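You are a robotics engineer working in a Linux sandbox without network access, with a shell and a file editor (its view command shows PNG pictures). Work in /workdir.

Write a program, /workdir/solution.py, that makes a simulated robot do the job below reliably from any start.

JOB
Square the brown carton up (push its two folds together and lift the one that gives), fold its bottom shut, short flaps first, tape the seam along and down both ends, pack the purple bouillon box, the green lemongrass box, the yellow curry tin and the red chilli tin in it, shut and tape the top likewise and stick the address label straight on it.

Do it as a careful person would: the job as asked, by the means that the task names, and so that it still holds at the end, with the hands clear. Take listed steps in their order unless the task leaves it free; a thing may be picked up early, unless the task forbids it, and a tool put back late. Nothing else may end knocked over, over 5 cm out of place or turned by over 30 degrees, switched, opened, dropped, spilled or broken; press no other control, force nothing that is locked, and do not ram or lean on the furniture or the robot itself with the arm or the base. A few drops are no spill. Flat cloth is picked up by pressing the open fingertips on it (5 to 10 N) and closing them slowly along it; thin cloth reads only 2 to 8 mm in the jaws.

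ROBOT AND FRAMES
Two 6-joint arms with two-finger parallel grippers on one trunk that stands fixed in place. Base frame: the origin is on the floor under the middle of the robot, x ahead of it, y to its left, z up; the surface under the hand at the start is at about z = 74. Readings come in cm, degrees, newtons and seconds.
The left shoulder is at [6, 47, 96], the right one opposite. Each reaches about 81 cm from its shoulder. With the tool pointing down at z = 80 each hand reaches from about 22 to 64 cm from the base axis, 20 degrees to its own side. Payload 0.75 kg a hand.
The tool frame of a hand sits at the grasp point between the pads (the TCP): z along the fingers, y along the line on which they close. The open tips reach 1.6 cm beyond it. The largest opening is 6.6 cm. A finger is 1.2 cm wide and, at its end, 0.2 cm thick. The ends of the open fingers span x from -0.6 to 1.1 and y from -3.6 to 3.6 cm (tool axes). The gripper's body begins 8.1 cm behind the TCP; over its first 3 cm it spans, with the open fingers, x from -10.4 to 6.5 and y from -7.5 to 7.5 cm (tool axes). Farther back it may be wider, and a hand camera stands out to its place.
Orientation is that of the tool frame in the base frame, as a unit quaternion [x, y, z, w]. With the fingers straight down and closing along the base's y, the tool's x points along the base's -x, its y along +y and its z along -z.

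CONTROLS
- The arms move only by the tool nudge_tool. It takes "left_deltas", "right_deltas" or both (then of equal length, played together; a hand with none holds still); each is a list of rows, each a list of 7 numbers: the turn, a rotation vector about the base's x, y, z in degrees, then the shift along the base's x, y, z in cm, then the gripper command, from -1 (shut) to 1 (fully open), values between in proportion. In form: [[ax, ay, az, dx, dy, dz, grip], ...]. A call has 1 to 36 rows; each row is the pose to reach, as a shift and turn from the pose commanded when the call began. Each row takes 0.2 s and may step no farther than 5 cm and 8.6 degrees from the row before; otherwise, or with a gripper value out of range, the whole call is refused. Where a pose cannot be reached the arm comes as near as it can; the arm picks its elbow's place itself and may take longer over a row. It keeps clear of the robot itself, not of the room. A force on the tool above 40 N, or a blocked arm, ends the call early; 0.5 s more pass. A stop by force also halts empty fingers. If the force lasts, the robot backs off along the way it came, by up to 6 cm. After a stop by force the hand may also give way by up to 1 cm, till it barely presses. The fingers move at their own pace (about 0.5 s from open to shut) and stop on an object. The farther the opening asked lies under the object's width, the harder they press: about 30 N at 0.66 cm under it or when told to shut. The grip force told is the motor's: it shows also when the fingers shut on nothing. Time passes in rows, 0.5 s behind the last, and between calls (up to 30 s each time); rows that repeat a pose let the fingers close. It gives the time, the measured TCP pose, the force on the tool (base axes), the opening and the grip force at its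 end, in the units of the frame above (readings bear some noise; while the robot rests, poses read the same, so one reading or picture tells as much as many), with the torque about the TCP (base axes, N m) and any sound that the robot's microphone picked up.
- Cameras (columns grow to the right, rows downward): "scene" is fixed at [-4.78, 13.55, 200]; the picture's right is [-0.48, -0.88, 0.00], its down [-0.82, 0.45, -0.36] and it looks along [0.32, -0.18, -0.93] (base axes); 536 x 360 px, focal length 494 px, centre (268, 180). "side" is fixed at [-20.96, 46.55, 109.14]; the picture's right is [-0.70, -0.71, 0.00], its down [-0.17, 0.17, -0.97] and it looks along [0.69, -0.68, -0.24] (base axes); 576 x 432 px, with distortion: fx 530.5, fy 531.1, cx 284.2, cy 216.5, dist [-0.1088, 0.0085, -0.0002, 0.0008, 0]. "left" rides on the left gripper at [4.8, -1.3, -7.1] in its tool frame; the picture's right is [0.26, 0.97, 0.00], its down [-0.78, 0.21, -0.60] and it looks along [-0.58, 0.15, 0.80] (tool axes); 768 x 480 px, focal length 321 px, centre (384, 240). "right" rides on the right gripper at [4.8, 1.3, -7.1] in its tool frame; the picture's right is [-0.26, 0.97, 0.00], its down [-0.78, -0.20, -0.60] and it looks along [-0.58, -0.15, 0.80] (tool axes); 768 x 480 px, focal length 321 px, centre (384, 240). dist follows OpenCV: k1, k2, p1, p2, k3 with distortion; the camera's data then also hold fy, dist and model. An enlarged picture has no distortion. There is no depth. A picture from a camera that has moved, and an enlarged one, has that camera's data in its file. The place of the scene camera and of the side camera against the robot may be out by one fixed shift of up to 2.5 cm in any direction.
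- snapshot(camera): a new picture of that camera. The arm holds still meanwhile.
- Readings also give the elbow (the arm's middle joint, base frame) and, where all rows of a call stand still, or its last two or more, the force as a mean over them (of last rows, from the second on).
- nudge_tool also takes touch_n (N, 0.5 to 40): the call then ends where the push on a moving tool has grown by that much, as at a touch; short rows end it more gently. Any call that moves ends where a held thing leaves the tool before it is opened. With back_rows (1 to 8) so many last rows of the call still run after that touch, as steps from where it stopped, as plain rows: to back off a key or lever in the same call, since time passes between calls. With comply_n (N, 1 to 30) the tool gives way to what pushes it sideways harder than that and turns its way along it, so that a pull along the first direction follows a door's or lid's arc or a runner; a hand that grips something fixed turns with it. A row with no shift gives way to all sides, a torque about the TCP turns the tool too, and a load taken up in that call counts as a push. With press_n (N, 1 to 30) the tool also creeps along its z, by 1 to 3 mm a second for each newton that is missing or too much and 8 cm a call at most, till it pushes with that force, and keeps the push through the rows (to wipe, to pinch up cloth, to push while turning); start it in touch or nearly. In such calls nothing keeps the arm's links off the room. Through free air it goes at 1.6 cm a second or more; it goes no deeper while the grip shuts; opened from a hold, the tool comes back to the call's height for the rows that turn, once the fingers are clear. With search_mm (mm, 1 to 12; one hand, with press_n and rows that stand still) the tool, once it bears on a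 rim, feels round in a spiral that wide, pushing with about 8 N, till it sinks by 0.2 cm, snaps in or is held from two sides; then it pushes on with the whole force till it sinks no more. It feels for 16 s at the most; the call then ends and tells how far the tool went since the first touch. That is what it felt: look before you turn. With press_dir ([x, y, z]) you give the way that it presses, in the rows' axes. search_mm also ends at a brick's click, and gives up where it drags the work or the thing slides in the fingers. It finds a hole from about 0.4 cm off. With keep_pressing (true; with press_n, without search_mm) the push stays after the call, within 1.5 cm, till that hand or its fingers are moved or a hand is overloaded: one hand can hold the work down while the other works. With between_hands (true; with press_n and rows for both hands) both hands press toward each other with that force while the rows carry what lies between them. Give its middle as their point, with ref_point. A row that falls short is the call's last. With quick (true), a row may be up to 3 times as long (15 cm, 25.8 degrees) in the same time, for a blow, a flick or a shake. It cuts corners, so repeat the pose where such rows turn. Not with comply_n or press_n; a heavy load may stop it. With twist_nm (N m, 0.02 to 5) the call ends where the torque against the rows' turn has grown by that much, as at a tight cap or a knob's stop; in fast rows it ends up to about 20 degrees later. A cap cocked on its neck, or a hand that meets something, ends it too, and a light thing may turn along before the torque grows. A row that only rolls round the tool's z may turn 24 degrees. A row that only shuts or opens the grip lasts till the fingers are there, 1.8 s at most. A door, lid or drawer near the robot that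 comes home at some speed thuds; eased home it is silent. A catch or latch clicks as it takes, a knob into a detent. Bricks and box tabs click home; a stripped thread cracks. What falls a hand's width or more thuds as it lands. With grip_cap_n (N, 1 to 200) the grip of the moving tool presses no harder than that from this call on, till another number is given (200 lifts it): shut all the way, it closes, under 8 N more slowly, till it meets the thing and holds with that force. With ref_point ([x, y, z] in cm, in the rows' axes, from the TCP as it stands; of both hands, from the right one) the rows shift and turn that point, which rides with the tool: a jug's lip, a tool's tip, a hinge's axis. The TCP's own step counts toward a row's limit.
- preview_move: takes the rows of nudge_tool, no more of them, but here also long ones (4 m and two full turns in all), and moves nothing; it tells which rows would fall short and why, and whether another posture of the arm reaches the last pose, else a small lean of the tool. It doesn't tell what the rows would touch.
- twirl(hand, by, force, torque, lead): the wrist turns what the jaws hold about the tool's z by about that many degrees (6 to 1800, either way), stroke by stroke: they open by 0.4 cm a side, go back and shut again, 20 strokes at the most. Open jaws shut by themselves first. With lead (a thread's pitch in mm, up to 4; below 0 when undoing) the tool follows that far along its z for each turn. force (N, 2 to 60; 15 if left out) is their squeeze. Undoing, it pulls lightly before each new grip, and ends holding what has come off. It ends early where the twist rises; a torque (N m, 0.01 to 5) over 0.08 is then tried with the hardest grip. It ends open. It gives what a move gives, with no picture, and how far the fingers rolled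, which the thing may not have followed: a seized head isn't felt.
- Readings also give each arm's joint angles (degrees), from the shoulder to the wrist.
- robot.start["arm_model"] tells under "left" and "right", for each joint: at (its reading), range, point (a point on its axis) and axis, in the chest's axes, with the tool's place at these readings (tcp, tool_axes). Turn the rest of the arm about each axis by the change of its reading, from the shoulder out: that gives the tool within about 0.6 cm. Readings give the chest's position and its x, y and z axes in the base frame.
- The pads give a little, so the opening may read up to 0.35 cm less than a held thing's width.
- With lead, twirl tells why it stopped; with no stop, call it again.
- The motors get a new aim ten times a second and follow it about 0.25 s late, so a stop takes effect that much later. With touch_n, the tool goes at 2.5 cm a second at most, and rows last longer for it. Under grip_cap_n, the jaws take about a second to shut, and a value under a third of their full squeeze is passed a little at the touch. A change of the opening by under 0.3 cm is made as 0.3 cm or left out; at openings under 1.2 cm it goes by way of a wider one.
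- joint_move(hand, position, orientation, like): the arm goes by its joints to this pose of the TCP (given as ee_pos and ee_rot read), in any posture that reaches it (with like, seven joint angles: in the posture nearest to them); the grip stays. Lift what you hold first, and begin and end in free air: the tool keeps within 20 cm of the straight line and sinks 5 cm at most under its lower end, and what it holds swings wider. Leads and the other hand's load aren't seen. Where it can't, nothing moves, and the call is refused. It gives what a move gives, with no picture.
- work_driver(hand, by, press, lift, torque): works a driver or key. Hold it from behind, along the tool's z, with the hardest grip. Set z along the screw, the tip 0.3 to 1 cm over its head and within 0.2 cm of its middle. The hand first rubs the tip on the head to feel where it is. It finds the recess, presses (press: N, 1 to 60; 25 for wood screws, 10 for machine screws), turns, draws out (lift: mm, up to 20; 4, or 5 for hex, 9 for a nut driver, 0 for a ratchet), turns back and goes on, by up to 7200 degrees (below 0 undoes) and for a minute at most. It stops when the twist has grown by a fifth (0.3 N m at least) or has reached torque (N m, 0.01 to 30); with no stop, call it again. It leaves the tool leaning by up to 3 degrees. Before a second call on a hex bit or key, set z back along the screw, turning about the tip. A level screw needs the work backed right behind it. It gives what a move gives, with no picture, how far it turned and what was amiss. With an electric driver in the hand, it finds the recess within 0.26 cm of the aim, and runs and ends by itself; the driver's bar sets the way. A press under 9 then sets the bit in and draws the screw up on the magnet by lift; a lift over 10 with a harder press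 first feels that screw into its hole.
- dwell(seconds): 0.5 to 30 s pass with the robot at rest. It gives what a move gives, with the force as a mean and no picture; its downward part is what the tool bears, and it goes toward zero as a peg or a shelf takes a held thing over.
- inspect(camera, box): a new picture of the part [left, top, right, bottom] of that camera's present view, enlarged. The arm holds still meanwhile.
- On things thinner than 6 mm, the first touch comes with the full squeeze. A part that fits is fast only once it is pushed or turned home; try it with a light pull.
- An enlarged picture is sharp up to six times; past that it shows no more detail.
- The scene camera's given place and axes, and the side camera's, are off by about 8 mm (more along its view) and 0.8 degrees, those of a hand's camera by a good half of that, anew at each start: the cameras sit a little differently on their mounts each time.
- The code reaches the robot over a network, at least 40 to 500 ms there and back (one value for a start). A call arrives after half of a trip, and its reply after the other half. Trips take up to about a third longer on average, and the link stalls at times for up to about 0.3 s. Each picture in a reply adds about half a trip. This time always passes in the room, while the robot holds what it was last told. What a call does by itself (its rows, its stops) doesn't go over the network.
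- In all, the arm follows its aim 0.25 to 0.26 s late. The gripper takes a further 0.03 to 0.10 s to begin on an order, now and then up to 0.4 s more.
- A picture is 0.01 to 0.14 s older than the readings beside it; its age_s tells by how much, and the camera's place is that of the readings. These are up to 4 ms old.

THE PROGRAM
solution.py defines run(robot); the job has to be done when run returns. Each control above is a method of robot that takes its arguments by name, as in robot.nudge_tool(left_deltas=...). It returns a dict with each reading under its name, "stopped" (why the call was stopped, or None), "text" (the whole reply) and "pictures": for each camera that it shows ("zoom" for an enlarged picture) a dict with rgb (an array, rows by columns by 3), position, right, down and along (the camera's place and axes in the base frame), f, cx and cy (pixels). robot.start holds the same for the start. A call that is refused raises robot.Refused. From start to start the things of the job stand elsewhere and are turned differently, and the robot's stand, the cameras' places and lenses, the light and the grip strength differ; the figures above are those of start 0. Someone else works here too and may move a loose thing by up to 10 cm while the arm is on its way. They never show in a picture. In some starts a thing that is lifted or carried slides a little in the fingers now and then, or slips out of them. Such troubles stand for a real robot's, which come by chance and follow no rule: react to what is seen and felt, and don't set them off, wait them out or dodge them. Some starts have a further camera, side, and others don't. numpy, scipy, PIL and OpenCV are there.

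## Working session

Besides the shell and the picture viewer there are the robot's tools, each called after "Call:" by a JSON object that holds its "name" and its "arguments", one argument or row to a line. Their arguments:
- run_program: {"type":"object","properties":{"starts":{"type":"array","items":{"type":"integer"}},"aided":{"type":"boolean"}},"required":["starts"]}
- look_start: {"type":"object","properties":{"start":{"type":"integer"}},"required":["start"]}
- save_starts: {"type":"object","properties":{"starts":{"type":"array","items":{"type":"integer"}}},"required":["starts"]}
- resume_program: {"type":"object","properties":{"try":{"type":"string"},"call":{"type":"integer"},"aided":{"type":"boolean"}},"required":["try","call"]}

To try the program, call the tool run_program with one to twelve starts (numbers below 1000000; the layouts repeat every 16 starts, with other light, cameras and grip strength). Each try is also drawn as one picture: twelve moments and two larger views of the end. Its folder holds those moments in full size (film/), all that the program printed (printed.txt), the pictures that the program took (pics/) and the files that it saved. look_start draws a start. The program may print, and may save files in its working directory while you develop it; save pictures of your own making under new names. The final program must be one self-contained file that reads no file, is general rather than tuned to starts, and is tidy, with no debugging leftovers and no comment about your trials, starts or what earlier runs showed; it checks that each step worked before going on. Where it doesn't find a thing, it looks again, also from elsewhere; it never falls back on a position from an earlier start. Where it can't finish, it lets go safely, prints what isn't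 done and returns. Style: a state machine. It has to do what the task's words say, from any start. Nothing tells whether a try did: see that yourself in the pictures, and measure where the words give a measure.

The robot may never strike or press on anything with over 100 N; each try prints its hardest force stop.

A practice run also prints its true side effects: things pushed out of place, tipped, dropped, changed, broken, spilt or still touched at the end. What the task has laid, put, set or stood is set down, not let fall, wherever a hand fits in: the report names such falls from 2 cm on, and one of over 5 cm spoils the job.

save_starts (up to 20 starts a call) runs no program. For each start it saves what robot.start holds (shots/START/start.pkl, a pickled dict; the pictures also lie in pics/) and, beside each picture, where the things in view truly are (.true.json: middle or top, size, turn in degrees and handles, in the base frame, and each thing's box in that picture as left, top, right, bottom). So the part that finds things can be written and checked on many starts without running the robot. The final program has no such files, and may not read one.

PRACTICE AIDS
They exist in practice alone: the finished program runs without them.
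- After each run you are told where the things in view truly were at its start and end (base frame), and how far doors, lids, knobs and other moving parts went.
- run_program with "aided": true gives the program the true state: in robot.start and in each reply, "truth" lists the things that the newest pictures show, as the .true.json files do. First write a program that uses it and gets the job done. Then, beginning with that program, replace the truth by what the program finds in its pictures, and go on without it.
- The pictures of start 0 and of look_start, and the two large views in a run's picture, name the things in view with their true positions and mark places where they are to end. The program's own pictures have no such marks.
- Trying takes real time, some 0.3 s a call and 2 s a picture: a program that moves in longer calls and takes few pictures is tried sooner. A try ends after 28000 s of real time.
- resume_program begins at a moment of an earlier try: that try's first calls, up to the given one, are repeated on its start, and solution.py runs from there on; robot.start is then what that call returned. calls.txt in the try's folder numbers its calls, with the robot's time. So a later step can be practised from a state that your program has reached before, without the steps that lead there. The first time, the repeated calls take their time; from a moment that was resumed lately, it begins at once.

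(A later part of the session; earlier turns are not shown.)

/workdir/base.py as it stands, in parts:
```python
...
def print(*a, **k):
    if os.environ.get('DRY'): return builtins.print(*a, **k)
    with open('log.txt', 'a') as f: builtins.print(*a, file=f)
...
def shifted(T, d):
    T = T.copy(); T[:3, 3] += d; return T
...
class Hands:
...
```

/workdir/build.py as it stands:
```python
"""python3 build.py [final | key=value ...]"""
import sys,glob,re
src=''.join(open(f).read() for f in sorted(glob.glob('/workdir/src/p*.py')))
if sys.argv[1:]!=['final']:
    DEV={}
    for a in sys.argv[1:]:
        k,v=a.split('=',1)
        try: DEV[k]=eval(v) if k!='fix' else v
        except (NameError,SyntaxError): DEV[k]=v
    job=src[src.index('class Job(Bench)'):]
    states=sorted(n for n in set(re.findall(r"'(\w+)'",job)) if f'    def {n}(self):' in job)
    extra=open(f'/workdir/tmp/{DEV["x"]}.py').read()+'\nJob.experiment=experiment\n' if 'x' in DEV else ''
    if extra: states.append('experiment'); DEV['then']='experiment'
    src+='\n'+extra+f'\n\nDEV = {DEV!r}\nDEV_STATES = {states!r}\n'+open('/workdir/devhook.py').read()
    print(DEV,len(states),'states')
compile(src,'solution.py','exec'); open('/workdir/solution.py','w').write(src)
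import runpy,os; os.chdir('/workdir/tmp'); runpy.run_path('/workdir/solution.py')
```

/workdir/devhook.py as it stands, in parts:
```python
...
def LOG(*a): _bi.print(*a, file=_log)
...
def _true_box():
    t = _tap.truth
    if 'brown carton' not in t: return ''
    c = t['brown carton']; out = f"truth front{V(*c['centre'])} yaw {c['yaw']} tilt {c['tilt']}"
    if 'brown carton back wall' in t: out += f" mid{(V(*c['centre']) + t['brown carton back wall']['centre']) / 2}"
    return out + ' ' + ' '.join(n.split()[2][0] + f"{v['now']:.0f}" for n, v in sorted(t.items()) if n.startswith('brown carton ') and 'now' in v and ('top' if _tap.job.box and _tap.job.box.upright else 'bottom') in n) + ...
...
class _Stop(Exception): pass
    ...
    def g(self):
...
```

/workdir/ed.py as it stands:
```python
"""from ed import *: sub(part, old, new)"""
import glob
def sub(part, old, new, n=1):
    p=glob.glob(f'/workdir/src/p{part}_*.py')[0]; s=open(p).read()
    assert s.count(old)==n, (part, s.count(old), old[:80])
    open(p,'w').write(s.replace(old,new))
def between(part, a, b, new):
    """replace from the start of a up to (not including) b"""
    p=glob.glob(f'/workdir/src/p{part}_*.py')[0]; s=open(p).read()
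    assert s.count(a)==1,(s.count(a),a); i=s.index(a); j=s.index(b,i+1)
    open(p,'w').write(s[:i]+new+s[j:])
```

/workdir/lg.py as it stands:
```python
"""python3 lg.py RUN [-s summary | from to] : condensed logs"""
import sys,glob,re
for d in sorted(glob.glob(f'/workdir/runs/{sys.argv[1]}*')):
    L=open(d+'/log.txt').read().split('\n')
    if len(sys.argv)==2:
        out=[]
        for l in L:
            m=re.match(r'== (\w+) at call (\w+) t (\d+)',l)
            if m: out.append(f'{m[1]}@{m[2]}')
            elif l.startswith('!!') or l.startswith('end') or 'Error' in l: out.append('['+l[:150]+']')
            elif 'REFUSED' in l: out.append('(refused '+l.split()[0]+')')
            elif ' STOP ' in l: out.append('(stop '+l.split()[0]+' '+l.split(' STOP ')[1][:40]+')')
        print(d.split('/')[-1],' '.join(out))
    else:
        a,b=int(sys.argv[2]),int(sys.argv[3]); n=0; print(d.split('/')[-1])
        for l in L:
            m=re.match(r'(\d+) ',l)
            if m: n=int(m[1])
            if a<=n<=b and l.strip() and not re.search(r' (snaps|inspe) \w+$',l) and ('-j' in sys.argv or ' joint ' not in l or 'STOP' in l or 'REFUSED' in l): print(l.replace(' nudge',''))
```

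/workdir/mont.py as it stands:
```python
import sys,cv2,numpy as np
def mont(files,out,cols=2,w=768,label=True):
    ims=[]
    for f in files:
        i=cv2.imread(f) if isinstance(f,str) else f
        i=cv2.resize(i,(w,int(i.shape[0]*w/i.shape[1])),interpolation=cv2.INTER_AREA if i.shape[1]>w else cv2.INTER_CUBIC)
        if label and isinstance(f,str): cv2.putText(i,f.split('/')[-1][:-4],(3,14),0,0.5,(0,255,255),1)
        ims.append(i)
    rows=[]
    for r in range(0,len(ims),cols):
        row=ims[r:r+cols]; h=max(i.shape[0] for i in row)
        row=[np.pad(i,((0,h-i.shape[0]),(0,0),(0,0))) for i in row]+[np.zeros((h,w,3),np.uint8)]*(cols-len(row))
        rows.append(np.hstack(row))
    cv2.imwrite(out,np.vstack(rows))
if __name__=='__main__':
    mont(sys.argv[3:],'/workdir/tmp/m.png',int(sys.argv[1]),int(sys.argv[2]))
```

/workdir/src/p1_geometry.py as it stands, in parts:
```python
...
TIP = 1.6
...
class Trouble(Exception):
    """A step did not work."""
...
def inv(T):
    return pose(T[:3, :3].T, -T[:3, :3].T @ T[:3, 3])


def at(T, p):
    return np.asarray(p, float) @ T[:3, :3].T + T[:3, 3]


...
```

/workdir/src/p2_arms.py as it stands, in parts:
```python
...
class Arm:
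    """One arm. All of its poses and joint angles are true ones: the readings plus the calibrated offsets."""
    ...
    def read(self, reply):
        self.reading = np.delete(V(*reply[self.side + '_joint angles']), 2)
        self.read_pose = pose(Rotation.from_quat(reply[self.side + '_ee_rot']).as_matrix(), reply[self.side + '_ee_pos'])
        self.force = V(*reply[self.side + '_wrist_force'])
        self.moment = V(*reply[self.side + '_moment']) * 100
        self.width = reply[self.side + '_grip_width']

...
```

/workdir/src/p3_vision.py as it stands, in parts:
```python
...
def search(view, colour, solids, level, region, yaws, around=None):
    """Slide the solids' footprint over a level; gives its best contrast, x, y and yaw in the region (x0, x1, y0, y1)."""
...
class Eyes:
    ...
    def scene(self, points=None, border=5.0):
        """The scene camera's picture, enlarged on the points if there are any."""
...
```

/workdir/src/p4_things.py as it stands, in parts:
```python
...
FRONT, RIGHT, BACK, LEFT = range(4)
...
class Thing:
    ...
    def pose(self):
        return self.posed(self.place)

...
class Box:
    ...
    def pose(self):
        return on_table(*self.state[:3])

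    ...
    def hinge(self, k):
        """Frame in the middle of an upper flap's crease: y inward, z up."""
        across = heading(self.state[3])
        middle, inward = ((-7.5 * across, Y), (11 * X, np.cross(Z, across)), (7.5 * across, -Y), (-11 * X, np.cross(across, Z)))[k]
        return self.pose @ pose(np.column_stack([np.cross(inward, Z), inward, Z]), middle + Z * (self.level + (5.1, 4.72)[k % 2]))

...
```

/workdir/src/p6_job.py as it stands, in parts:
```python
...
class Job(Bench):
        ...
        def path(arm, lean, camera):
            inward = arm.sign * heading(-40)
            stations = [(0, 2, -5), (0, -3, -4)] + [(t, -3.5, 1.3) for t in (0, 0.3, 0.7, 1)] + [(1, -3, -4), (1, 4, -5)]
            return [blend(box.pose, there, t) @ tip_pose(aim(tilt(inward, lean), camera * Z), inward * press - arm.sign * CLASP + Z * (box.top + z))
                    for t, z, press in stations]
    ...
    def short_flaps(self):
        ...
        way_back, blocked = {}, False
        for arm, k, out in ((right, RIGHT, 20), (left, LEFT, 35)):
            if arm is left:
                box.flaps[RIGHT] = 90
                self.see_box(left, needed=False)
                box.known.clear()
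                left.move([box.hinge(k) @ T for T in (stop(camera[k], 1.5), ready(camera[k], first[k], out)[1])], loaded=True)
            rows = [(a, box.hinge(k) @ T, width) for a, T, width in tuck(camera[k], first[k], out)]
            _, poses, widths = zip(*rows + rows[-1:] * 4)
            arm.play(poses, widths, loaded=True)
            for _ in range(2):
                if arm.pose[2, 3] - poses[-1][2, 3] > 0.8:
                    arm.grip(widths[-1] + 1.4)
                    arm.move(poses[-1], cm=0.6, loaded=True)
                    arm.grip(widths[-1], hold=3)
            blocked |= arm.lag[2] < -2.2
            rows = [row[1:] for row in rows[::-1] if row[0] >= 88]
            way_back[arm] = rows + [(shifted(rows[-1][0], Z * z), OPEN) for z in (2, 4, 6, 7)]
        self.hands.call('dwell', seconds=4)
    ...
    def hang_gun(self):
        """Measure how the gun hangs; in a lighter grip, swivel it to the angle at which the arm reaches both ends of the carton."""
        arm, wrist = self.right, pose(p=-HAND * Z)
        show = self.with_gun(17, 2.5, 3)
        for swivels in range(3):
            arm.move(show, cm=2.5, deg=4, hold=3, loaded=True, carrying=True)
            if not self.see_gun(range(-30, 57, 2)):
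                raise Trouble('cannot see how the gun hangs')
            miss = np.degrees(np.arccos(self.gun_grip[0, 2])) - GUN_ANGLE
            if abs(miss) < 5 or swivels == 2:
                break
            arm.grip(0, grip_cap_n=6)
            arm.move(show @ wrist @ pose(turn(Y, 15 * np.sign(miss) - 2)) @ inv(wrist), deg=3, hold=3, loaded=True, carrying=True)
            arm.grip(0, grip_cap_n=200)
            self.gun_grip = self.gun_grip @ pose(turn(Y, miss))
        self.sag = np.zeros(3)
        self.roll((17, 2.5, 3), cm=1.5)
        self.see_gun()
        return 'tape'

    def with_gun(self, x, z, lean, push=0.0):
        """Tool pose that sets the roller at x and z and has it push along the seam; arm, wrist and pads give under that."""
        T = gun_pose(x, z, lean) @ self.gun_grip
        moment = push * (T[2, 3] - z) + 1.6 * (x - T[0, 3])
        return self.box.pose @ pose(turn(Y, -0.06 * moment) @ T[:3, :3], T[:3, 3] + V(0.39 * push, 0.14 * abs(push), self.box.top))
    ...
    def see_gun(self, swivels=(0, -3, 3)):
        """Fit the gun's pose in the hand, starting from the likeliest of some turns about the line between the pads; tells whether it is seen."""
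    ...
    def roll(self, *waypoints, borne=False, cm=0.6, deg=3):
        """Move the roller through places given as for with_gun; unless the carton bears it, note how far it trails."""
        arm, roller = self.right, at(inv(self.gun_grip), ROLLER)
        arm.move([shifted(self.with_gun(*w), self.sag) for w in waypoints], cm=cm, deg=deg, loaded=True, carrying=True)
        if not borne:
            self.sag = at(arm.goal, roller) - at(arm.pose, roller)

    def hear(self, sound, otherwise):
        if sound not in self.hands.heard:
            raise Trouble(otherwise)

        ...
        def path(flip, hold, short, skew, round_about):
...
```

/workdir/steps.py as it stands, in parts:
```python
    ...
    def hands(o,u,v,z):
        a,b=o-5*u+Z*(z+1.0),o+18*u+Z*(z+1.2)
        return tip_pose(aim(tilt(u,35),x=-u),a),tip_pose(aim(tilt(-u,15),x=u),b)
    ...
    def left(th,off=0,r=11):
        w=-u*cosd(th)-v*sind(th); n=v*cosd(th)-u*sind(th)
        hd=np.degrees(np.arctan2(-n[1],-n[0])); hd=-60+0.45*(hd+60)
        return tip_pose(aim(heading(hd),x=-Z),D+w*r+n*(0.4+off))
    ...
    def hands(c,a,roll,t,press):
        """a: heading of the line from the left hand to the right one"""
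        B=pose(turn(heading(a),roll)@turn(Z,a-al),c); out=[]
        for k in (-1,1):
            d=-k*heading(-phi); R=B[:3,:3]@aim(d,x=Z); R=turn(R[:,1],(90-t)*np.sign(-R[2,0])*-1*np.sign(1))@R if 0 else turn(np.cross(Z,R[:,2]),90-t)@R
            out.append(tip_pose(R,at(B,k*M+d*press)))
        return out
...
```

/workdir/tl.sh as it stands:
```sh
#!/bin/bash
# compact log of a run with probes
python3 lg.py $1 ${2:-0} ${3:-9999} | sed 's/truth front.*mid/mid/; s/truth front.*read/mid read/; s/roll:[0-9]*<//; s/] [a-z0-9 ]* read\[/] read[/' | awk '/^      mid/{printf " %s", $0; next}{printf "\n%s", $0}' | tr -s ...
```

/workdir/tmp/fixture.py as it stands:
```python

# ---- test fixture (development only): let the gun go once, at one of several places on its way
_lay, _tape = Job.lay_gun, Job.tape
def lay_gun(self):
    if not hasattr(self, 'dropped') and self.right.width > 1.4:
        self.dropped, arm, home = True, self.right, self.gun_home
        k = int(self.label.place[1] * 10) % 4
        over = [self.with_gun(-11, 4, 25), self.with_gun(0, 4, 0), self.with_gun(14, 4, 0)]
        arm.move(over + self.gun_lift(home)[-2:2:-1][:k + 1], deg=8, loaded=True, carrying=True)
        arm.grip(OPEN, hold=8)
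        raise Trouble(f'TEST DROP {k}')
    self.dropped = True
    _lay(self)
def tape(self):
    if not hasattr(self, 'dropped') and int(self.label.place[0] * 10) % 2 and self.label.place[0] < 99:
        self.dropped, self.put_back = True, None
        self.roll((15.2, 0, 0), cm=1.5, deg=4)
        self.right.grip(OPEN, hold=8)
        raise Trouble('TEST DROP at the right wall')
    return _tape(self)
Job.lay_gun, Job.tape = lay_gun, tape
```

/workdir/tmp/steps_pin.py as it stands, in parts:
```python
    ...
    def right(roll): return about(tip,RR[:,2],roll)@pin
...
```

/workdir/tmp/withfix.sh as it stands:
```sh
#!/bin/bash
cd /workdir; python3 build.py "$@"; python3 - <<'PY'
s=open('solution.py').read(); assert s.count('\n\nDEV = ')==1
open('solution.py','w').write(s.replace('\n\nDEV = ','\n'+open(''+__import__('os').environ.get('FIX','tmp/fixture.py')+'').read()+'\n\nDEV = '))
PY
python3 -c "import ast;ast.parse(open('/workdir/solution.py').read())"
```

```bash
cd /workdir; R=runs/141_start128; ./tl.sh 141_start128 236 250 190 | cut -c1-190; python3 mont.py 2 700 $R/f287_069_0.jpg $R/f287_069_1.jpg $R/f295_071_0.jpg $R/f295_071_1.jpg
```

```text
141_start128
 fit 239_060 card share 0.77 n 437 x[39.4 -15.7 -42.7 87.4 4.7 101.6 -11.5 101. 2.8 -1.8 -2.5 1.9] sd 0.06 mid[39.6 -15.6 86.6] b-8 f-1 l99 r99 sq87
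240 371s long_flaps:1712 L6 tip[41.8 -6 96.6] lag[0.1 -0.1 0.2] a1 F[-6 7 -0] w5.00 R6 tip[32.3 -25.3 96 ] lag[0.2 0.3 0 ] a0 F[-4 -4 -1] w6.59
241 373s long_flaps:1713 L2 tip[42 -6 96.7] lag[-0 -0.1 0.2] a0 F[-5 7 -0] w0.22
242 374s long_flaps:1717 L2 tip[42 -6 96.7] lag[-0 -0.1 0.2] a0 F[-6 7 0] w0.22
243 378s long_flaps:1718 R19 tip[37.4 -20 90.8] lag[-0.6 -0.3 -0.8] a1 F[2 0 8] w6.59
 fit 245_061 card share 0.80 n 282 x[40.2 -15.6 -40.9 87.3 86.7 98.3 -10.2 101. 8.8 -1.8 -1.9 2.6] sd 0.10 mid[40.5 -15.5 86.7] b-11 f85 l91 r95 sq88
246 383s long_flaps:1723 L15 tip[39.1 -10.4 94.7] lag[-1.1 -0.6 -0.2] a2 F[-2 16 5] w0.26 R15 tip[38.1 -20.3 90.5] lag[-0.4 -0 -0.5] a1 F[-3 -3 6] w6.59
247 387s long_flaps:1726 L15 tip[36.8 -13.3 92.4] lag[-0.1 0.6 -3.6] a3 F[2 -7 13] w4.51
248 389s long_flaps:1731 R5 tip[35.9 -22.6 100.3] lag[-0.2 0.1 -0.3] a0 F[2 1 -5] w6.59
```

View /workdir/tmp/m.png

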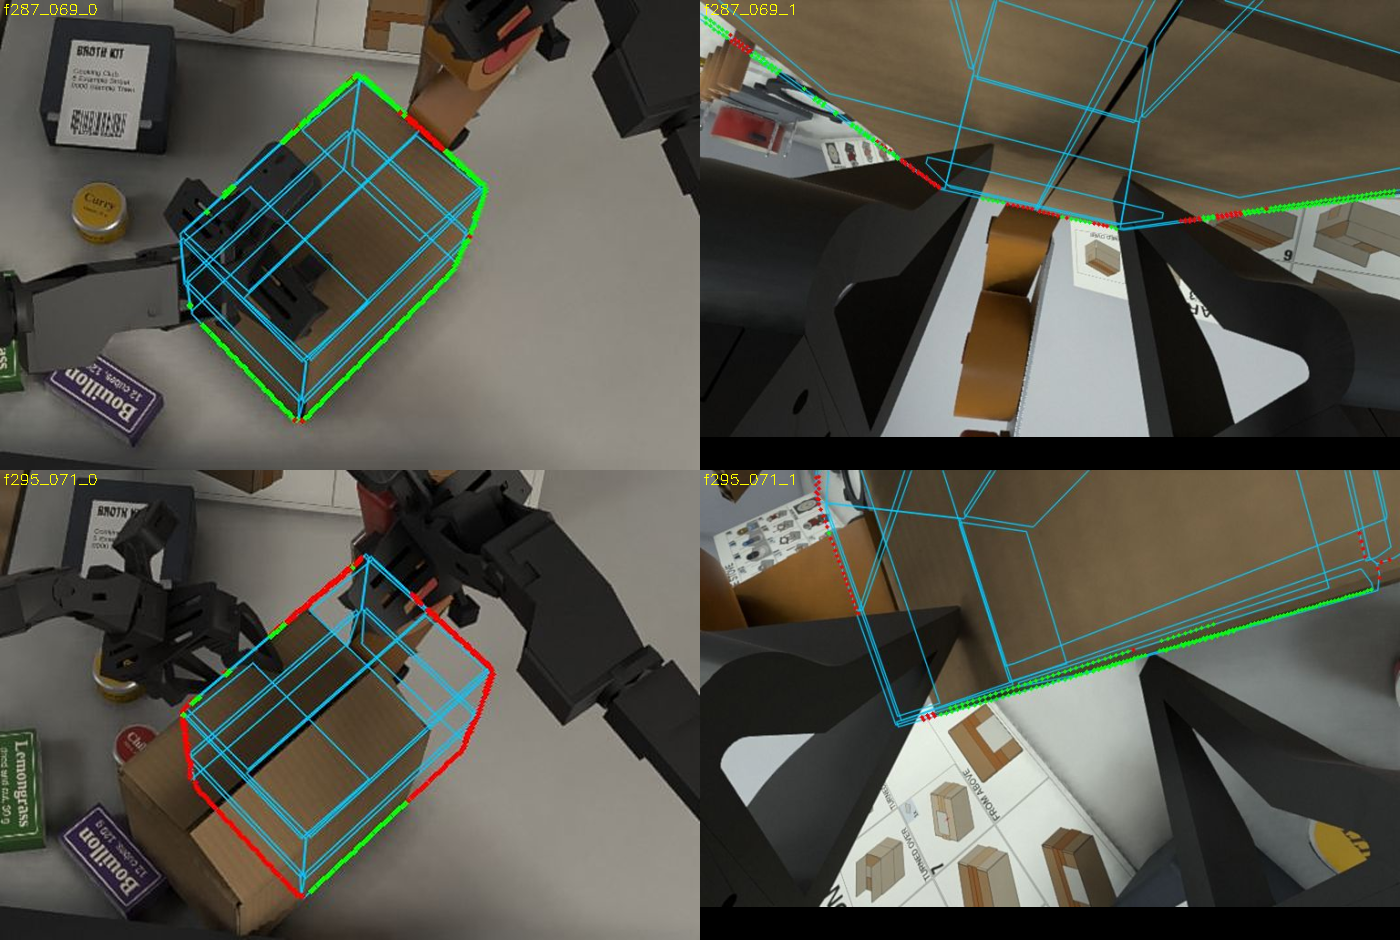

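```bash
cd /workdir; cat > tmp/rl.py <<'EOF'
import re,glob,sys,numpy as np
num=lambda s:[float(x) for x in re.findall(r'-?\d+\.?\d*',s)]
for r in sorted(sum([glob.glob(f'runs/{a}_*') for a in sys.argv[1:]],[])):
    try: L=open(r+'/log.txt').read().split('\n')
    except: continue
    for i,l in enumerate(L):
        if re.search(r'roll:\d+<tape:\d+ R2\d ',l) and 'L1' in ' '.join(L[i+1:i+2]):
            pre=L[i-12:i]
            box=[x for x in pre if ' card ' in x][-1]; g=[x for x in pre if ' tape share' in x][-1]
            b=num(box.split('x[')[1])[:3]; ro=num(g.split('roller [')[1])[:3]
            d=np.array(ro[:2])-b[:2]; a=np.radians(b[2]); R=np.array([[np.cos(a),np.sin(a)],[-np.sin(a),np.cos(a)]])
            lag=num(l.split('lag[')[1])[:3]
            post=[x for x in L[i:i+12] if ' card ' in x][0]; b2=num(post.split('x[')[1])[:3]
            print(r[5:], 'yaw',b[2],'roller',(R@d).round(1),'lag',(R@lag[:2]).round(1),lag[2],l.split('M[')[1][:12],'share',post.split('share')[1][:5],'moved',(R@(np.array(b2[:2])-b[:2])).round(1))
EOF
python3 tmp/rl.py 139 141
```

```text
(no output)
```

```bash
cd /workdir; ./tl.sh 141_start130 176 199 200 | cut -c1-200;  ./tl.sh 141_start131 198 219 200 | cut -c1-200
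```

```text
141_start130
 fit 179_047 card share 0.86 n 572 x[40.5 -14.8 -46.2 85.4 2. 19.3 -6.9 0. 1.6 1.2 -0.2 1.1] sd 0.03 mid[40.3 -14.7 86.6] b-9 f1 l0 r19 sq85
180 284s short_flaps:1653 L6 tip[29.6 -5.3 88.4] lag[0 -0 -0.2] a0 F[-3 7 0] w6.55 R6 tip[51.6 -24.9 95.7] lag[-0.1 0.2 0.3] a1 F[9 4 3] w6.59
181 290s short_flaps:1667 R25 tip[49 -21.4 86.7] lag[-0.3 0.2 -0 ] a0 F[0 1 3] w2.38
 fit 183_048 card share 0.90 n 408 x[41.1 -14.8 -47.3 87.4 0.7 91. -10.8 0. 1. 1.2 -0.2 0.2] sd 0.03 mid[41. -14.6 86.6] b-12 f1 l0 r157 sq86
184 293s short_flaps:1664 L5 tip[29.2 -3.9 94.6] lag[0 0.1 0.1] a0 F[0 -1 -5] w6.55
185 300s short_flaps:1667 L28 tip[31 -10.4 91.1] lag[2 2.1 -4.4] a6 F[-2 -6 22] w2.39
186 301s short_flaps:1670 L2 tip[30.7 -10.3 90.9] lag[2.3 2 -4.2] a6 F[-10 6 20] w3.72
187 302s short_flaps:1671 L2 tip[30.7 -10.3 90.9] lag[2.3 2 -4.2] a6 F[-10 6 20] w3.74
188 304s short_flaps:1672 L4 tip[31.3 -10.2 91 ] lag[1.7 1.9 -4.3] a6 F[-3 -5 23] w2.39
189 306s short_flaps:1670 L2 tip[31 -10.1 90.8] lag[2 1.8 -4.1] a5 F[-7 5 22] w3.72
190 307s short_flaps:1671 L2 tip[31 -10.1 90.8] lag[2 1.8 -4.1] a5 F[-7 4 22] w3.72
191 309s short_flaps:1672 L4 tip[31.4 -10.1 91 ] lag[1.6 1.7 -4.3] a6 F[-5 0 18] w2.43
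192 313s short_flaps:1676 dwell
193 317s short_flaps:1677 L15 tip[30.6 -10.8 97.6] lag[3.4 1.3 0 ] a4 F[-15 18 -2] w6.35 R15 tip[50.1 -23.7 96.9] lag[-2.4 3.8 0.6] a4 F[12 -6 -6] w6.59
194 319s short_flaps:1680 L4 tip[29.4 -4.1 100.4] lag[0.2 -0 0.1] a1 F[6 -12 2] w6.55 R4 tip[49.6 -25.3 99.3] lag[-0.1 0.2 0.2] a1 F[1 0 -4] w6.57
 fit 197_049 card share 0.37 n 204 x[41.4 -12.1 -20.1 97. 10.7 92.1 -12.7 86.9 1.4 1.2 3.3 1.8] sd 0.12 mid[41.8 -10.2 86.6] b-12 f0 l6 r93 sq88
 fit 198_050 card share 0.87 n 462 x[41.7 -10.4 -10. 88.5 0.7 92.9 -10.9 87. 3. 0.5 5.1 2.2] sd 0.08 mid[41.8 -10.2 86.6] b-12 f0 l6 r93 sq88
 short_flaps:1684


141_start131
 fit 199_053 card share 0.92 n 512 x[40.4 -15. -45.6 87.2 -0.9 21.3 -7.8 0. 0.6 0. -2.1 -0.2] sd 0.04 mid[40.5 -14.8 86.6] b-10 f1 l1 r19 sq87
200 288s short_flaps:1653 L6 tip[29.4 -5.7 88.2] lag[0.1 -0 -0 ] a0 F[-2 7 1] w6.59 R6 tip[51.5 -24.6 96 ] lag[0.1 0.1 -0.1] a0 F[0 1 2] w6.59
201 294s short_flaps:1667 R25 tip[48.9 -21.1 87.1] lag[-0.2 -0.2 -0.5] a0 F[-6 -2 3] w2.23
 fit 203_054 card share 0.91 n 357 x[40.3 -14.8 -45. 88.1 -1.1 92.3 -8.1 0. 1.1 0. -0.7 0.3] sd 0.05 mid[40.5 -14.7 86.7] b-10 f1 l1 r156 sq88
204 297s short_flaps:1664 L5 tip[27.9 -4.4 94.5] lag[0.1 0.1 0.2] a1 F[0 -1 -5] w6.59
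205 303s short_flaps:1667 L28 tip[32.8 -10 91.3] lag[-0.8 1.2 -4.6] a6 F[5 -9 21] w2.48
206 304s short_flaps:1670 L2 tip[32.4 -9.8 91 ] lag[-0.4 1.1 -4.3] a5 F[4 -7 21] w3.92
207 306s short_flaps:1671 L2 tip[32.4 -9.8 91 ] lag[-0.4 1.1 -4.3] a5 F[3 -6 20] w3.92
208 307s short_flaps:1672 L4 tip[32.6 -9.8 91.1] lag[-0.7 1 -4.4] a6 F[2 -3 19] w2.45
209 309s short_flaps:1670 L2 tip[32.2 -9.7 90.7] lag[-0.2 1 -4 ] a5 F[-0 -0 17] w3.85
210 310s short_flaps:1671 L2 tip[32.2 -9.7 90.7] lag[-0.2 1 -4 ] a5 F[1 0 18] w3.85
211 311s short_flaps:1672 L4 tip[32.4 -9.6 90.5] lag[-0.5 0.9 -3.8] a5 F[-1 3 15] w2.48
212 316s short_flaps:1676 dwell
213 320s short_flaps:1677 L15 tip[33.1 -9.9 96.9] lag[0 0.1 0.7] a1 F[-4 8 -4] w6.59 R15 tip[47.8 -19.9 98 ] lag[-0.2 -0.1 -0.5] a1 F[1 1 -4] w6.55
214 321s short_flaps:1680 L4 tip[28.3 -4.8 100.3] lag[0 0.1 0.3] a1 F[4 -12 2] w6.59 R4 tip[49.8 -25.1 99.7] lag[-0.2 0.1 -0.2] a1 F[-9 -2 -3] w6.55
 fit 217_055 card share 0.79 n 538 x[39.2 -16.3 -38.1 87.2 -3.6 95. -6.9 86.8 -3.6 -2.7 -0.7 2.7] sd 0.05 mid[39.4 -16.4 86.6] b-10 f-1 l69 r95 sq87
 short_flaps:1684
```

```bash
cd /workdir; sed -i 's/<tape:\\d+ R2/<tape:\\d+ nudge R2/' tmp/rl.py; python3 tmp/rl.py 139 141
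cat > tmp/fx_tuck.py <<'EOF'
_play = Arm.play
def play(self, path, jaws, **how):
    if self.side == 'left' and len(path) > 24 and _sys._getframe(1).f_code.co_name == 'short_flaps':
        for i in range(0, len(path), 3):
            _play(self, path[i:i + 3], jaws[i:i + 3], **how)
            j = _tap.job; v = j.eyes.scene(j.box.points); cv2.imwrite(f'f{_tap.n:03d}_probe.jpg', v.rgb[..., ::-1])
            H = inv(j.box.hinge(LEFT))
            LOG('      fingers', at(H @ self.pose, [(0, s * (self.width / 2 + .1), TIP) for s in (1, -1)]).ravel(), _true_box())
    else:
        _play(self, path, jaws, **how)
Arm.play = play
EOF
FIX=tmp/fx_tuck.py tmp/withfix.sh src=141_start130 call=143 stop=long_flaps troubles=0
```

```text
139_start108 yaw -38.3 roller [10.5 -0. ] lag [-0.5  0.2] -1.3 -25 -6 6] |  share  0.77 moved [-0.  -0.3]
139_start108 yaw -45.5 roller [10.1  0.2] lag [-0.3  0.1] -1.3 -9 7 1] | he share  0.75 moved [ 0.1 -0.1]
139_start109 yaw -42.9 roller [ 9.7 -0. ] lag [-0.4  0.2] -1.5 -42 4 -2] |  share  0.84 moved [0. 0.]
139_start109 yaw -43.8 roller [9.5 0.2] lag [-0.4 -0.1] -1.2 5 13 -1] | h share  0.75 moved [-0.  -0.1]
139_start110 yaw -41.4 roller [10.8 -0.3] lag [-0.6  0.3] -1.3 13 6 2] | he share  0.72 moved [0. 0.]
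139_start110 yaw -45.8 roller [10.3 -0.1] lag [-0.4  0.1] -1.1 24 7 -2] | h share  0.64 moved [ 0.6 -0.1]
139_start111 yaw -40.4 roller [9.9 0.1] lag [-0.5  0.3] -1.0 -9 7 4] | he share  0.73 moved [0.1 0.2]
139_start111 yaw -43.7 roller [10. -0.] lag [-0.2  0.1] -1.0 7 7 -2] | he share  0.79 moved [0.1 0.1]
139_start112 yaw -39.6 roller [10.4 -0.1] lag [-0.6  0.3] -1.1 -32 7 8] | h share  0.78 moved [ 0.3 -0.3]
139_start112 yaw -44.8 roller [10.   0.2] lag [-0.4  0.1] -1.3 -12 8 -1] |  share  0.88 moved [0.1 0.1]
139_start113 yaw -41.9 roller [10.1 -0.1] lag [-0.5  0.5] -1.1 -4 -15 -3] | share  0.79 moved [-0.  -0.1]
139_start113 yaw -45.1 roller [10.7 -0.1] lag [-0.6  0.2] -1.5 4 6 -1] | he share  0.74 moved [0.1 0. ]
139_start114 yaw -40.4 roller [10.2 -0.3] lag [-0.3  0.3] -1.3 -38 9 6] | h share  0.65 moved [-0.2 -0.1]
139_start114 yaw -43.9 roller [10.5  0.8] lag [-0.4 -0.1] -1.8 -21 10 2] |  share  0.73 moved [ 0.2 -0.1]
139_start115 yaw -43.8 roller [ 9.8 -0.1] lag [-0.3  0.4] -1.4 -11 9 -1] |  share  0.72 moved [ 0.3 -0. ]
139_start115 yaw -44.4 roller [10.   1.1] lag [-0.4  0.3] -1.2 -16 -3 5] |  share  0.68 moved [ 0.3 -0. ]
139_start116 yaw -40.6 roller [10.7  0.2] lag [-0.1 -0.1] -0.8 2 -2 4] | he share  0.81 moved [0.  0.1]
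139_start116 yaw -43.3 roller [9.3 0.1] lag [-0.3  0.1] -1.3 23 3 3] | he share  0.77 moved [0.1 0.1]
139_start117 yaw -40.8 roller [10.2 -0. ] lag [-0.4  0.2] -1.2 -14 10 3] |  share  0.88 moved [0. 0.]
139_start117 yaw -45.2 roller [10.2  0.3] lag [-0.4 -0. ] -1.5 23 6 1] | he share  0.86 moved [0.1 0. ]
139_start118 yaw -41.9 roller [10.1 -0.1] lag [-0.3  0.2] -0.6 -22 5 5] | h share  0.81 moved [ 0.3 -0. ]
139_start118 yaw -45.1 roller [ 9.7 -0.3] lag [-0.3  0.1] -1.4 4 6 -2] | he share  0.76 moved [0.4 0.1]
141_start120 yaw -42.9 roller [10.5 -0.1] lag [-0.2  0.4] -1.9 1 1 3] | hea share  0.86 moved [0. 0.]
141_start120 yaw -44.1 roller [10.3  0.3] lag [-0.4  0.1] -1.5 -10 7 -1] |  share  0.81 moved [0. 0.]
141_start121 yaw -39.2 roller [11.3 -0.1] lag [-0.3  0.3] -1.0 -22 -4 4] |  share  0.83 moved [ 0.1 -0.1]
141_start121 yaw -47.1 roller [11.7  0.1] lag [-0.2  0.2] -1.0 20 -1 1] | h share  0.74 moved [ 0.2 -0.1]
141_start122 yaw -40.4 roller [10.4  0.3] lag [-0.5  0.3] -0.8 -36 5 4] | h share  0.74 moved [0.1 0.1]
141_start122 yaw -40.6 roller [10.  -0.1] lag [-0.4  0.2] -1.0 -16 10 -4] | share  0.76 moved [-0.1 -0.1]
141_start123 yaw -43.7 roller [10.3  0.1] lag [-0.3  0.1] -0.8 -24 2 0] | h share  0.87 moved [ 0.6 -0.2]
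141_start123 yaw -40.8 roller [10.6  0.1] lag [-0.2  0.4] -1.3 -5 5 -3] | h share  0.78 moved [ 0.7 -0.2]
141_start124 yaw -42.6 roller [10.4  0.1] lag [-0.5  0.2] -1.4 -18 -7 3] |  share  0.76 moved [ 0.1 -0.1]
141_start124 yaw -43.8 roller [10.2 -0.1] lag [-0.3  0.2] -1.4 1 3 -3] | he share  0.72 moved [ 0.6 -0.2]
141_start125 yaw -39.8 roller [8.8 0.2] lag [-0.6  0.3] -1.1 -26 6 0] | h share  0.86 moved [-0.  -0.1]
141_start127 yaw -39.4 roller [10.7 -0.4] lag [-0.6  0.6] -0.9 12 4 -1] | h share  0.83 moved [ 0.2 -0.2]
141_start127 yaw -44.6 roller [10.5  0.4] lag [-0.4  0.1] -1.4 -3 0 2] | he share  0.68 moved [ 0.4 -0. ]
141_start128 yaw -38.1 roller [10.9 -0.8] lag [-1.5  0.2] 0.4 -16 -53 1] | share  0.46 moved [-2.3 -0.5]
141_start128 yaw -43.3 roller [10.7  0.3] lag [-0.1  0.2] -1.5 -1 -19 6] |  share  0.82 moved [ 0.1 -0. ]
141_start128 yaw -47.4 roller [10.5 -0.1] lag [-0.5  0. ] -1.7 -10 8 5] | h share  0.84 moved [ 0.4 -0.1]
141_start129 yaw -41.6 roller [11.1  0.3] lag [-0.6  0.2] -1.1 -38 -1 3] |  share  0.85 moved [ 0.3 -0.2]
141_start129 yaw -45.5 roller [10.5  0.2] lag [-0.4 -0. ] -1.6 11 4 2] | he share  0.75 moved [ 0.9 -0.1]
141_start130 yaw -37.4 roller [10.3 -0.4] lag [-0.3  0.3] -0.9 -20 7 4] | h share  0.88 moved [0.2 0.1]
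141_start130 yaw -48.5 roller [10.2 -0.1] lag [-0.4  0.3] -1.5 17 -2 0] | h share  0.82 moved [ 0.2 -0.2]
141_start130 yaw -47.2 roller [10.1  0.2] lag [-0.4  0.1] -1.6 28 5 2] | he share  0.80 moved [ 0.1 -0.1]
141_start131 yaw -39.5 roller [10.  -0.2] lag [-0.2  0.4] -1.2 -35 8 7] | h share  0.85 moved [0.4 0.3]
141_start131 yaw -45.3 roller [10.2  0.3] lag [-0.4  0.1] -1.1 35 5 3] | he share  0.79 moved [0.3 0.1]
{'src': '141_start130', 'call': 143, 'stop': 'long_flaps', 'troubles': 0} 20 states
```

Call:
{"name": "resume_program", "arguments": {
  "try": "141_start130",
  "call": 143,
  "aided": true
}}

```text
start 130: the program ran to its end; ended at 340 s after 77 calls; force stops 0; side effects: none; picture: runs/142_start130/film.png
truly, at the start (base frame, cm): brown carton middle [41.9, -12.9, 74.2], turned -96.0 degrees; purple bouillon box middle [27.1, 11.5, 75.6], turned -2.0 degrees; brown carton inside top [37.4, -12.4, 81.8], turned -96.0 degrees; green lemongrass box middle [29.8, 23.0, 75.7], turned 155.0 degrees; yellow curry tin middle [44.5, 10.6, 75.9], turned -79.0 degrees; red chilli tin middle [46.4, 19.6, 75.8], turned -160.0 degrees; address label middle [55.1, 8.5, 81.5], turned -84.0 degrees; brown carton left bottom flap middle [33.8, -8.4, 74.8], turned to 0.0 degrees (shut 90.0, open 0.0); brown carton front bottom flap middle [33.0, -11.9, 74.2], turned to 0.0 degrees (shut 90.0, open 0.0); brown carton back bottom flap middle [31.4, -26.8, 75.1], turned to 0.0 degrees (shut 90.0, open 0.0); blue toothpick holder middle [26.2, 33.5, 76.9], turned -90.0 degrees; brown carton left wall middle [42.3, -9.4, 74.8], turned to 2.0 degrees (shut 90.0, open 0.0); brown carton back wall middle [40.2, -27.8, 75.1], turned to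 178.0 degrees (shut 90.0, open 0.0); black pepper shaker middle [33.4, 36.5, 76.8], turned -90.0 degrees; label feeder middle [57.6, 8.7, 77.7], turned -84.0 degrees; brown carton left top flap middle [50.7, -10.3, 74.8], turned to 0.0 degrees (shut 90.0, open 0.0)
truly, at the end (base frame, cm): brown carton middle [35.4, -21.4, 86.6], turned -43.0 degrees; purple bouillon box middle [27.1, 11.5, 75.6], turned -2.0 degrees; brown carton inside top [40.6, -15.8, 91.1], turned -43.0 degrees; green lemongrass box middle [29.8, 23.0, 75.7], turned 155.0 degrees; yellow curry tin middle [44.5, 10.6, 75.9], turned -79.0 degrees; red chilli tin middle [46.4, 19.6, 75.8], turned -160.0 degrees; address label middle [55.1, 8.5, 81.5], turned -84.0 degrees; brown carton right bottom flap middle [46.4, -21.0, 90.7], turned to 98.7 degrees (shut 90.0, open 0.0); brown carton right wall middle [49.1, -23.7, 86.6], turned to 87.4 degrees (shut 90.0, open 0.0); brown carton left bottom flap middle [35.4, -11.1, 91.1], turned to 93.0 degrees (shut 90.0, open 0.0); brown carton front bottom flap middle [35.3, -21.5, 95.5], turned to -1.4 degrees (shut 90.0, open 0.0); brown carton left wall middle [32.7, -8.4, 86.6], turned to 87.4 degrees (shut 90.0, open 0.0); brown carton back bottom flap middle [46.8, -10.1, 95.5], turned to -10.9 degrees (shut 90.0, open 0.0); brown carton back wall middle [46.3, -10.6, 86.6], turned to 92.6 degrees (shut 90.0, open 0.0); brown carton right top flap middle [49.1, -23.7, 78.2], turned to -0.0 degrees (shut 90.0, open 0.0); brown carton left top flap middle [32.7, -8.4, 78.2], turned to -0.0 degrees (shut 90.0, open 0.0)
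truly, parts that move: brown carton left bottom flap turns from 90 (shut) to 0 (open) degrees: 0 at the start, 0 to 136.4 on the way, 93 at the end; brown carton front bottom flap turns from 90 (shut) to 0 (open) degrees: 0 at the start, -5.3 to 2.2 on the way, -1.4 at the end; brown carton back bottom flap turns from 90 (shut) to 0 (open) degrees: 0 at the start, -28.3 to 0 on the way, -10.9 at the end; brown carton left wall turns from 90 (shut) to 0 (open) degrees: 2 at the start, 2 to 135 on the way, 87.4 at the end; brown carton back wall turns from 90 (shut) to 0 (open) degrees: 178 at the start, 45 to 178 on the way, 92.6 at the end; brown carton left top flap turns from 90 (shut) to 0 (open) degrees: 0 at the start, 0 to 0 on the way, -0 at the end; brown carton front top flap turns from 90 (shut) to 0 (open) degrees: 0 at the start, 0 to 0.9 on the way, 0.6 at the end; brown carton back top flap turns from 90 (shut) to 0 (open) degrees: 0 at the start, -0.2 to 1.5 on the way, 1.4 at the end
short_flaps a short flap does not stay down
```

```bash
cd /workdir; R=runs/142_start130; awk '$1+0>=181 || f{f=1; print}' $R/log.txt | grep -v inspe | cut -c1-210 | head -44; python3 mont.py 4 480 $(ls $R/f*probe.jpg | head -8)
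```

```text
182 289s see_box:1118<short_flaps:1671 snaps left
    fit 182_007 card share 0.92 n 456 x[40.7 -14.4 -47.2 88.9 0.6 90.6 -9.4 0. -0.4 1.1 0.5 -0. ] sd 0.03
      truth front[34.9 -19.3 86.7] yaw -46.0 tilt 90 mid[40.6 -14.2 86.7] b-11 f1 l0 r154 sq88
183 292s short_flaps:1673 nudge L5 tip[28.7 -3.6 94.6] lag[0.1 0.1 0.1] a0 F[0 0 -5] w6.55
184 293s short_flaps:1676 nudge L3 tip[30.4 -5.6 95.1] lag[0.2 -0 -0 ] a1 F[-4 9 -1] w6.54
      fingers [ 1.7  0.3  5.6  1.6 -5.3  1.9] truth front[ 35.  -19.5  86.8] yaw -46.0 tilt 90 mid[ 40.7 -14.4  86.8] b-11 f1 l4 r154 sq88
186 296s short_flaps:1676 nudge L3 tip[31.7 -7.9 94.9] lag[0.7 0.2 -0.2] a1 F[-6 12 0] w6.52
      fingers [ 2.2  3.1  5.3  2.2 -2.7  1.9] truth front[ 35.2 -22.   88.1] yaw -40.0 tilt 89 mid[ 40.7 -16.6  88.1] b-11 f1 l8 r154 sq84
188 298s short_flaps:1676 nudge L3 tip[32.1 -9.5 94.7] lag[1.4 0.7 -1.1] a1 F[-9 14 5] w6.50
      fingers [ 3.   4.5  4.9  3.  -1.4  1.8] truth front[ 35.4 -22.9  88.1] yaw -38.0 tilt 89 mid[ 40.7 -17.4  88.1] b-11 f-1 l31 r154 sq84
190 300s short_flaps:1676 nudge L3 tip[31.4 -10.5 93.1] lag[2.4 1.2 -1.1] a2 F[-13 16 6] w6.42
      fingers [ 4.2  4.9  3.1  4.1 -1.2  0.4] truth front[ 35.5 -23.9  87.4] yaw -34.0 tilt 90 mid[ 40.4 -18.   87.4] b-11 f-4 l51 r154 sq84
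192 302s short_flaps:1676 nudge L3 tip[30.9 -10.6 91.5] lag[2.8 1.4 -1 ] a3 F[-5 -1 14] w6.44
      fingers [ 4.8  4.7  1.4  4.4 -1.4 -1.1] truth front[ 35.5 -24.3  86.6] yaw -33.0 tilt 90 mid[ 40.3 -18.3  86.6] b-11 f-5 l56 r156 sq84
194 305s short_flaps:1676 nudge L3 tip[31.6 -10.8 91.2] lag[2 1.7 -2.6] a4 F[-3 6 2] w5.64 STOP stopped in row 3 (right hand): the held thing left the tool; the commanded pose is now the measured one
195 306s short_flaps:1676 nudge L3 tip[32.7 -10.1 90.8] lag[1 1 -2.2] a3 F[1 -8 9] w5.76
      fingers [ 3.   5.2  0.6  2.8 -0.3 -1.7] truth front[ 36.4 -23.9  86.7] yaw -37.0 tilt 90 mid[ 41.1 -17.9  86.7] b-11 f-2 l79 r159 sq89
197 309s short_flaps:1676 nudge L3 tip[33.1 -9.7 90.1] lag[0.1 1.1 -2.8] a4 F[-0 -0 2] w4.33 STOP stopped in row 3 (right hand): the held thing left the tool; the commanded pose is now the measured one
198 310s short_flaps:1676 nudge L3 tip[33.3 -9.2 89.5] lag[-0.1 0.6 -2.2] a3 F[4 -8 7] w4.33
      fingers [ 1.9  4.3 -1.   1.8  0.1 -2.7] truth front[ 35.8 -22.5  86.6] yaw -40.0 tilt 90 mid[ 41.  -16.9  86.6] b-11 f-2 l119 r158 sq87
200 312s short_flaps:1676 nudge L3 tip[33.2 -8.4 89.2] lag[-0.5 0.5 -2.5] a3 F[7 -12 5] w2.47
      fingers [ 1.4  2.8 -1.7  1.4  0.3 -2.6] truth front[ 35.  -21.3  86.8] yaw -42.0 tilt 90 mid[ 40.5 -15.9  86.8] b-11 f-2 l136 r165 sq86
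202 314s short_flaps:1676 nudge L3 tip[33.2 -8.3 89.1] lag[-0.5 0.4 -2.5] a3 F[7 -11 5] w2.47
      fingers [ 1.4  2.7 -1.7  1.4  0.2 -2.6] truth front[ 35.  -21.2  86.8] yaw -42.0 tilt 90 mid[ 40.5 -15.8  86.8] b-11 f-2 l136 r165 sq86
204 316s short_flaps:1676 nudge L1 tip[33.1 -8.3 89.1] lag[-0.5 0.4 -2.5] a3 F[7 -10 4] w2.47
      fingers [ 1.4  2.7 -1.7  1.4  0.2 -2.6] truth front[ 35.  -21.2  86.7] yaw -42.0 tilt 90 mid[ 40.5 -15.8  86.7] b-11 f-2 l136 r165 sq86
206 318s short_flaps:1679 nudge L2 tip[33.2 -8.3 89.2] lag[-0.6 0.4 -2.5] a3 F[0 0 2] w3.76
207 320s short_flaps:1680 nudge L2 tip[33.2 -8.3 89.2] lag[-0.6 0.4 -2.6] a3 F[0 -1 2] w3.78
208 321s short_flaps:1681 nudge L4 tip[33.4 -8.4 89.3] lag[-0.8 0.5 -2.6] a4 F[1 1 -1] w2.43
209 323s short_flaps:1679 nudge L2 tip[33.4 -8.4 89.3] lag[-0.8 0.4 -2.7] a4 F[0 2 -0] w3.76
210 324s short_flaps:1680 nudge L2 tip[33.4 -8.4 89.3] lag[-0.8 0.4 -2.7] a4 F[-1 2 0] w3.76
211 326s short_flaps:1681 nudge L4 tip[33.5 -8.4 89.4] lag[-0.8 0.5 -2.7] a4 F[2 -3 1] w2.20
212 331s short_flaps:1685 dwell
213 334s short_flaps:1686 nudge L15 tip[34 -9.2 98.6] lag[-0.2 0.1 -1 ] a1 F[-6 10 -4] w6.59 R15 tip[49.1 -21.4 98 ] lag[-1.6 1.6 -0.5] a2 F[2 -0 -4] w6.59
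214 336s short_flaps:1689 nudge L4 tip[29.3 -4 101.6] lag[-0.1 0.1 -1 ] a1 F[7 -11 2] w6.59 R4 tip[50.9 -26.7 99.9] lag[-1.5 1.8 -0.4] a3 F[-2 -0 -3] w6.59
216 336s see_box:1118<short_flaps:1690 snaps left
217 336s see_box:1118<short_flaps:1690 snaps right
    fit 217_008 card share 0.86 n 633 x[41.1 -15.9 -43.5 87.6 -3.9 88.5 -6.9 86.6 -10.6 0.5 0.5 1.3] sd 0.04
      truth front[35.4 -21.4 86.6] yaw -43.0 tilt 90 mid[40.8 -16. 86.6] b-11 f-1 l93 r99 sq87
    short_flaps:1693
219 336s snaps left
220 336s snaps right
      truth front[ 35.4 -21.4  86.6] yaw -43.0 tilt 90 mid[ 40.8 -16.   86.6] b-11 f-1 l93 r99 sq87
!! short_flaps a short flap does not stay down
```

View /workdir/tmp/m.png

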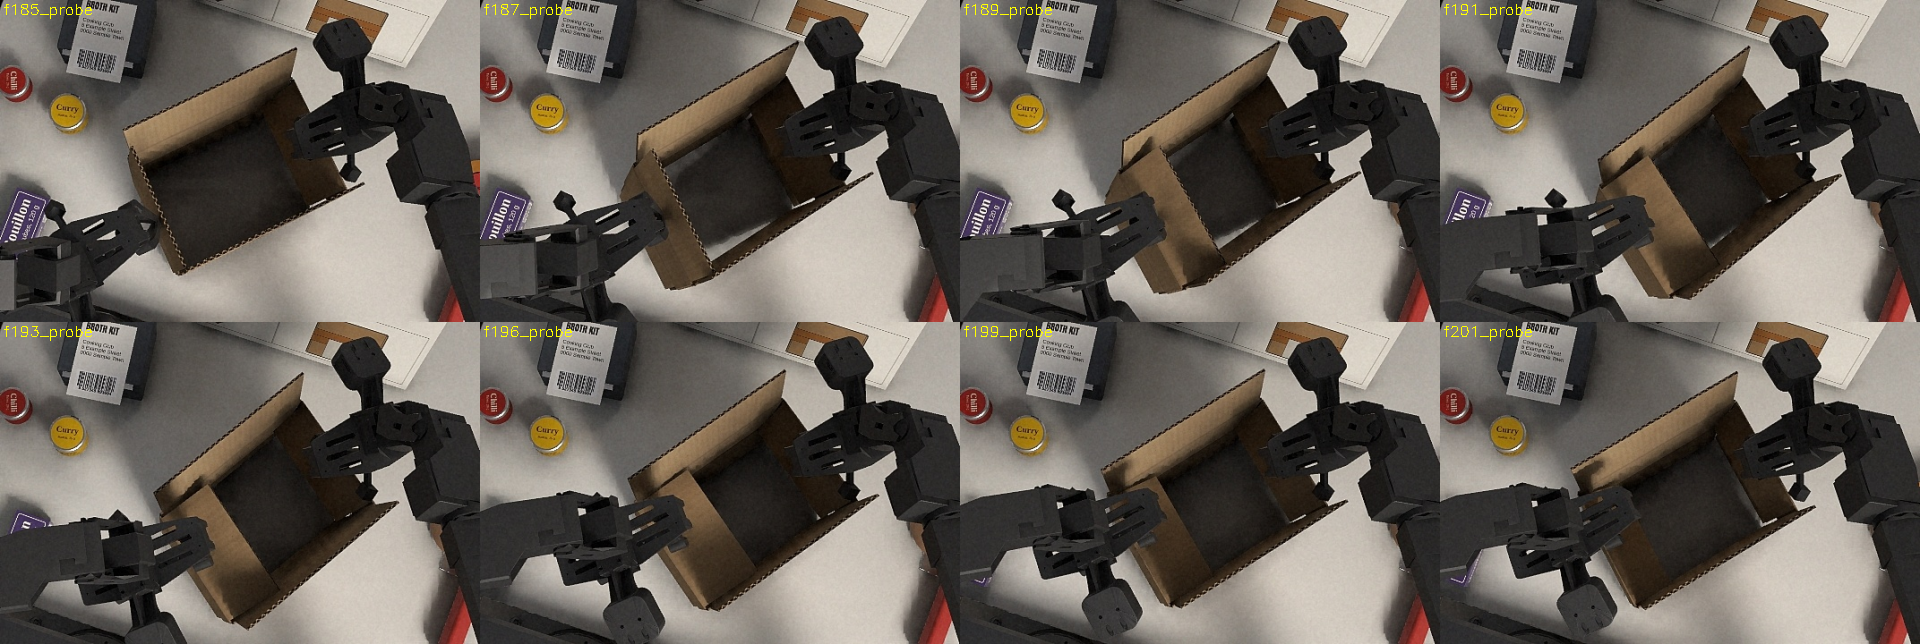

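```bash
cd /workdir; python3 - <<'EOF'
from ed import *
sub(6, """            _, poses, widths = zip(*rows + rows[-1:] * 4)
            arm.play(poses, widths, loaded=True)
""", """            angles, poses, widths = zip(*rows + rows[-1:] * 4)
            against = [shifted(right.goal, -cm * box.pose[:3, 0]) for cm in np.interp(angles, (-4, 14, 35, 60), (0, 1.3, 1.3, 0))]
            self.hands.play({right: against, arm: poses}, {arm: widths}, loaded=True)
""")
sub(6, """        self.see_gun()
        self.roll((10, -1, 5), (1, -1, 5), borne=True)
        self.hear('rip', 'the tape did not stick to the seam')
""", """        self.see_gun()
        self.roll((10, 1.8, 5))
        self.roll((10, 0.3, 5), (9.7, -1, 5), (1, -1, 5), borne=True)
        self.hear('rip', 'the tape did not stick to the seam')
        if self.right.lag @ self.box.pose[:3, 0] < -1.1:
            raise Trouble('the roller has pushed the carton along')
""")
EOF
cat > tmp/fx_tuck.py <<'EOF'
_play = Hands.play
def play(self, paths, jaws=None, **how):
    if self.left in paths and len(paths[self.left]) > 24 and _sys._getframe(1).f_code.co_name == 'short_flaps':
        for i in range(0, len(paths[self.left]), 4):
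            _play(self, {a: p[i:i + 4] for a, p in paths.items()}, {a: w[i:i + 4] for a, w in jaws.items()}, **how)
            j = _tap.job; v = j.eyes.scene(j.box.points); cv2.imwrite(f'f{_tap.n:03d}_probe.jpg', v.rgb[..., ::-1])
            H = inv(j.box.hinge(LEFT))
            LOG('      fingers', at(H @ self.left.pose, [(0, s * (self.left.width / 2 + .1), TIP) for s in (1, -1)]).ravel(), _true_box())
    else:
        _play(self, paths, jaws, **how)
Hands.play = play
EOF
FIX=tmp/fx_tuck.py tmp/withfix.sh src=141_start130 call=143 stop=long_flaps troubles=0
```

```text
{'src': '141_start130', 'call': 143, 'stop': 'long_flaps', 'troubles': 0} 20 states
```

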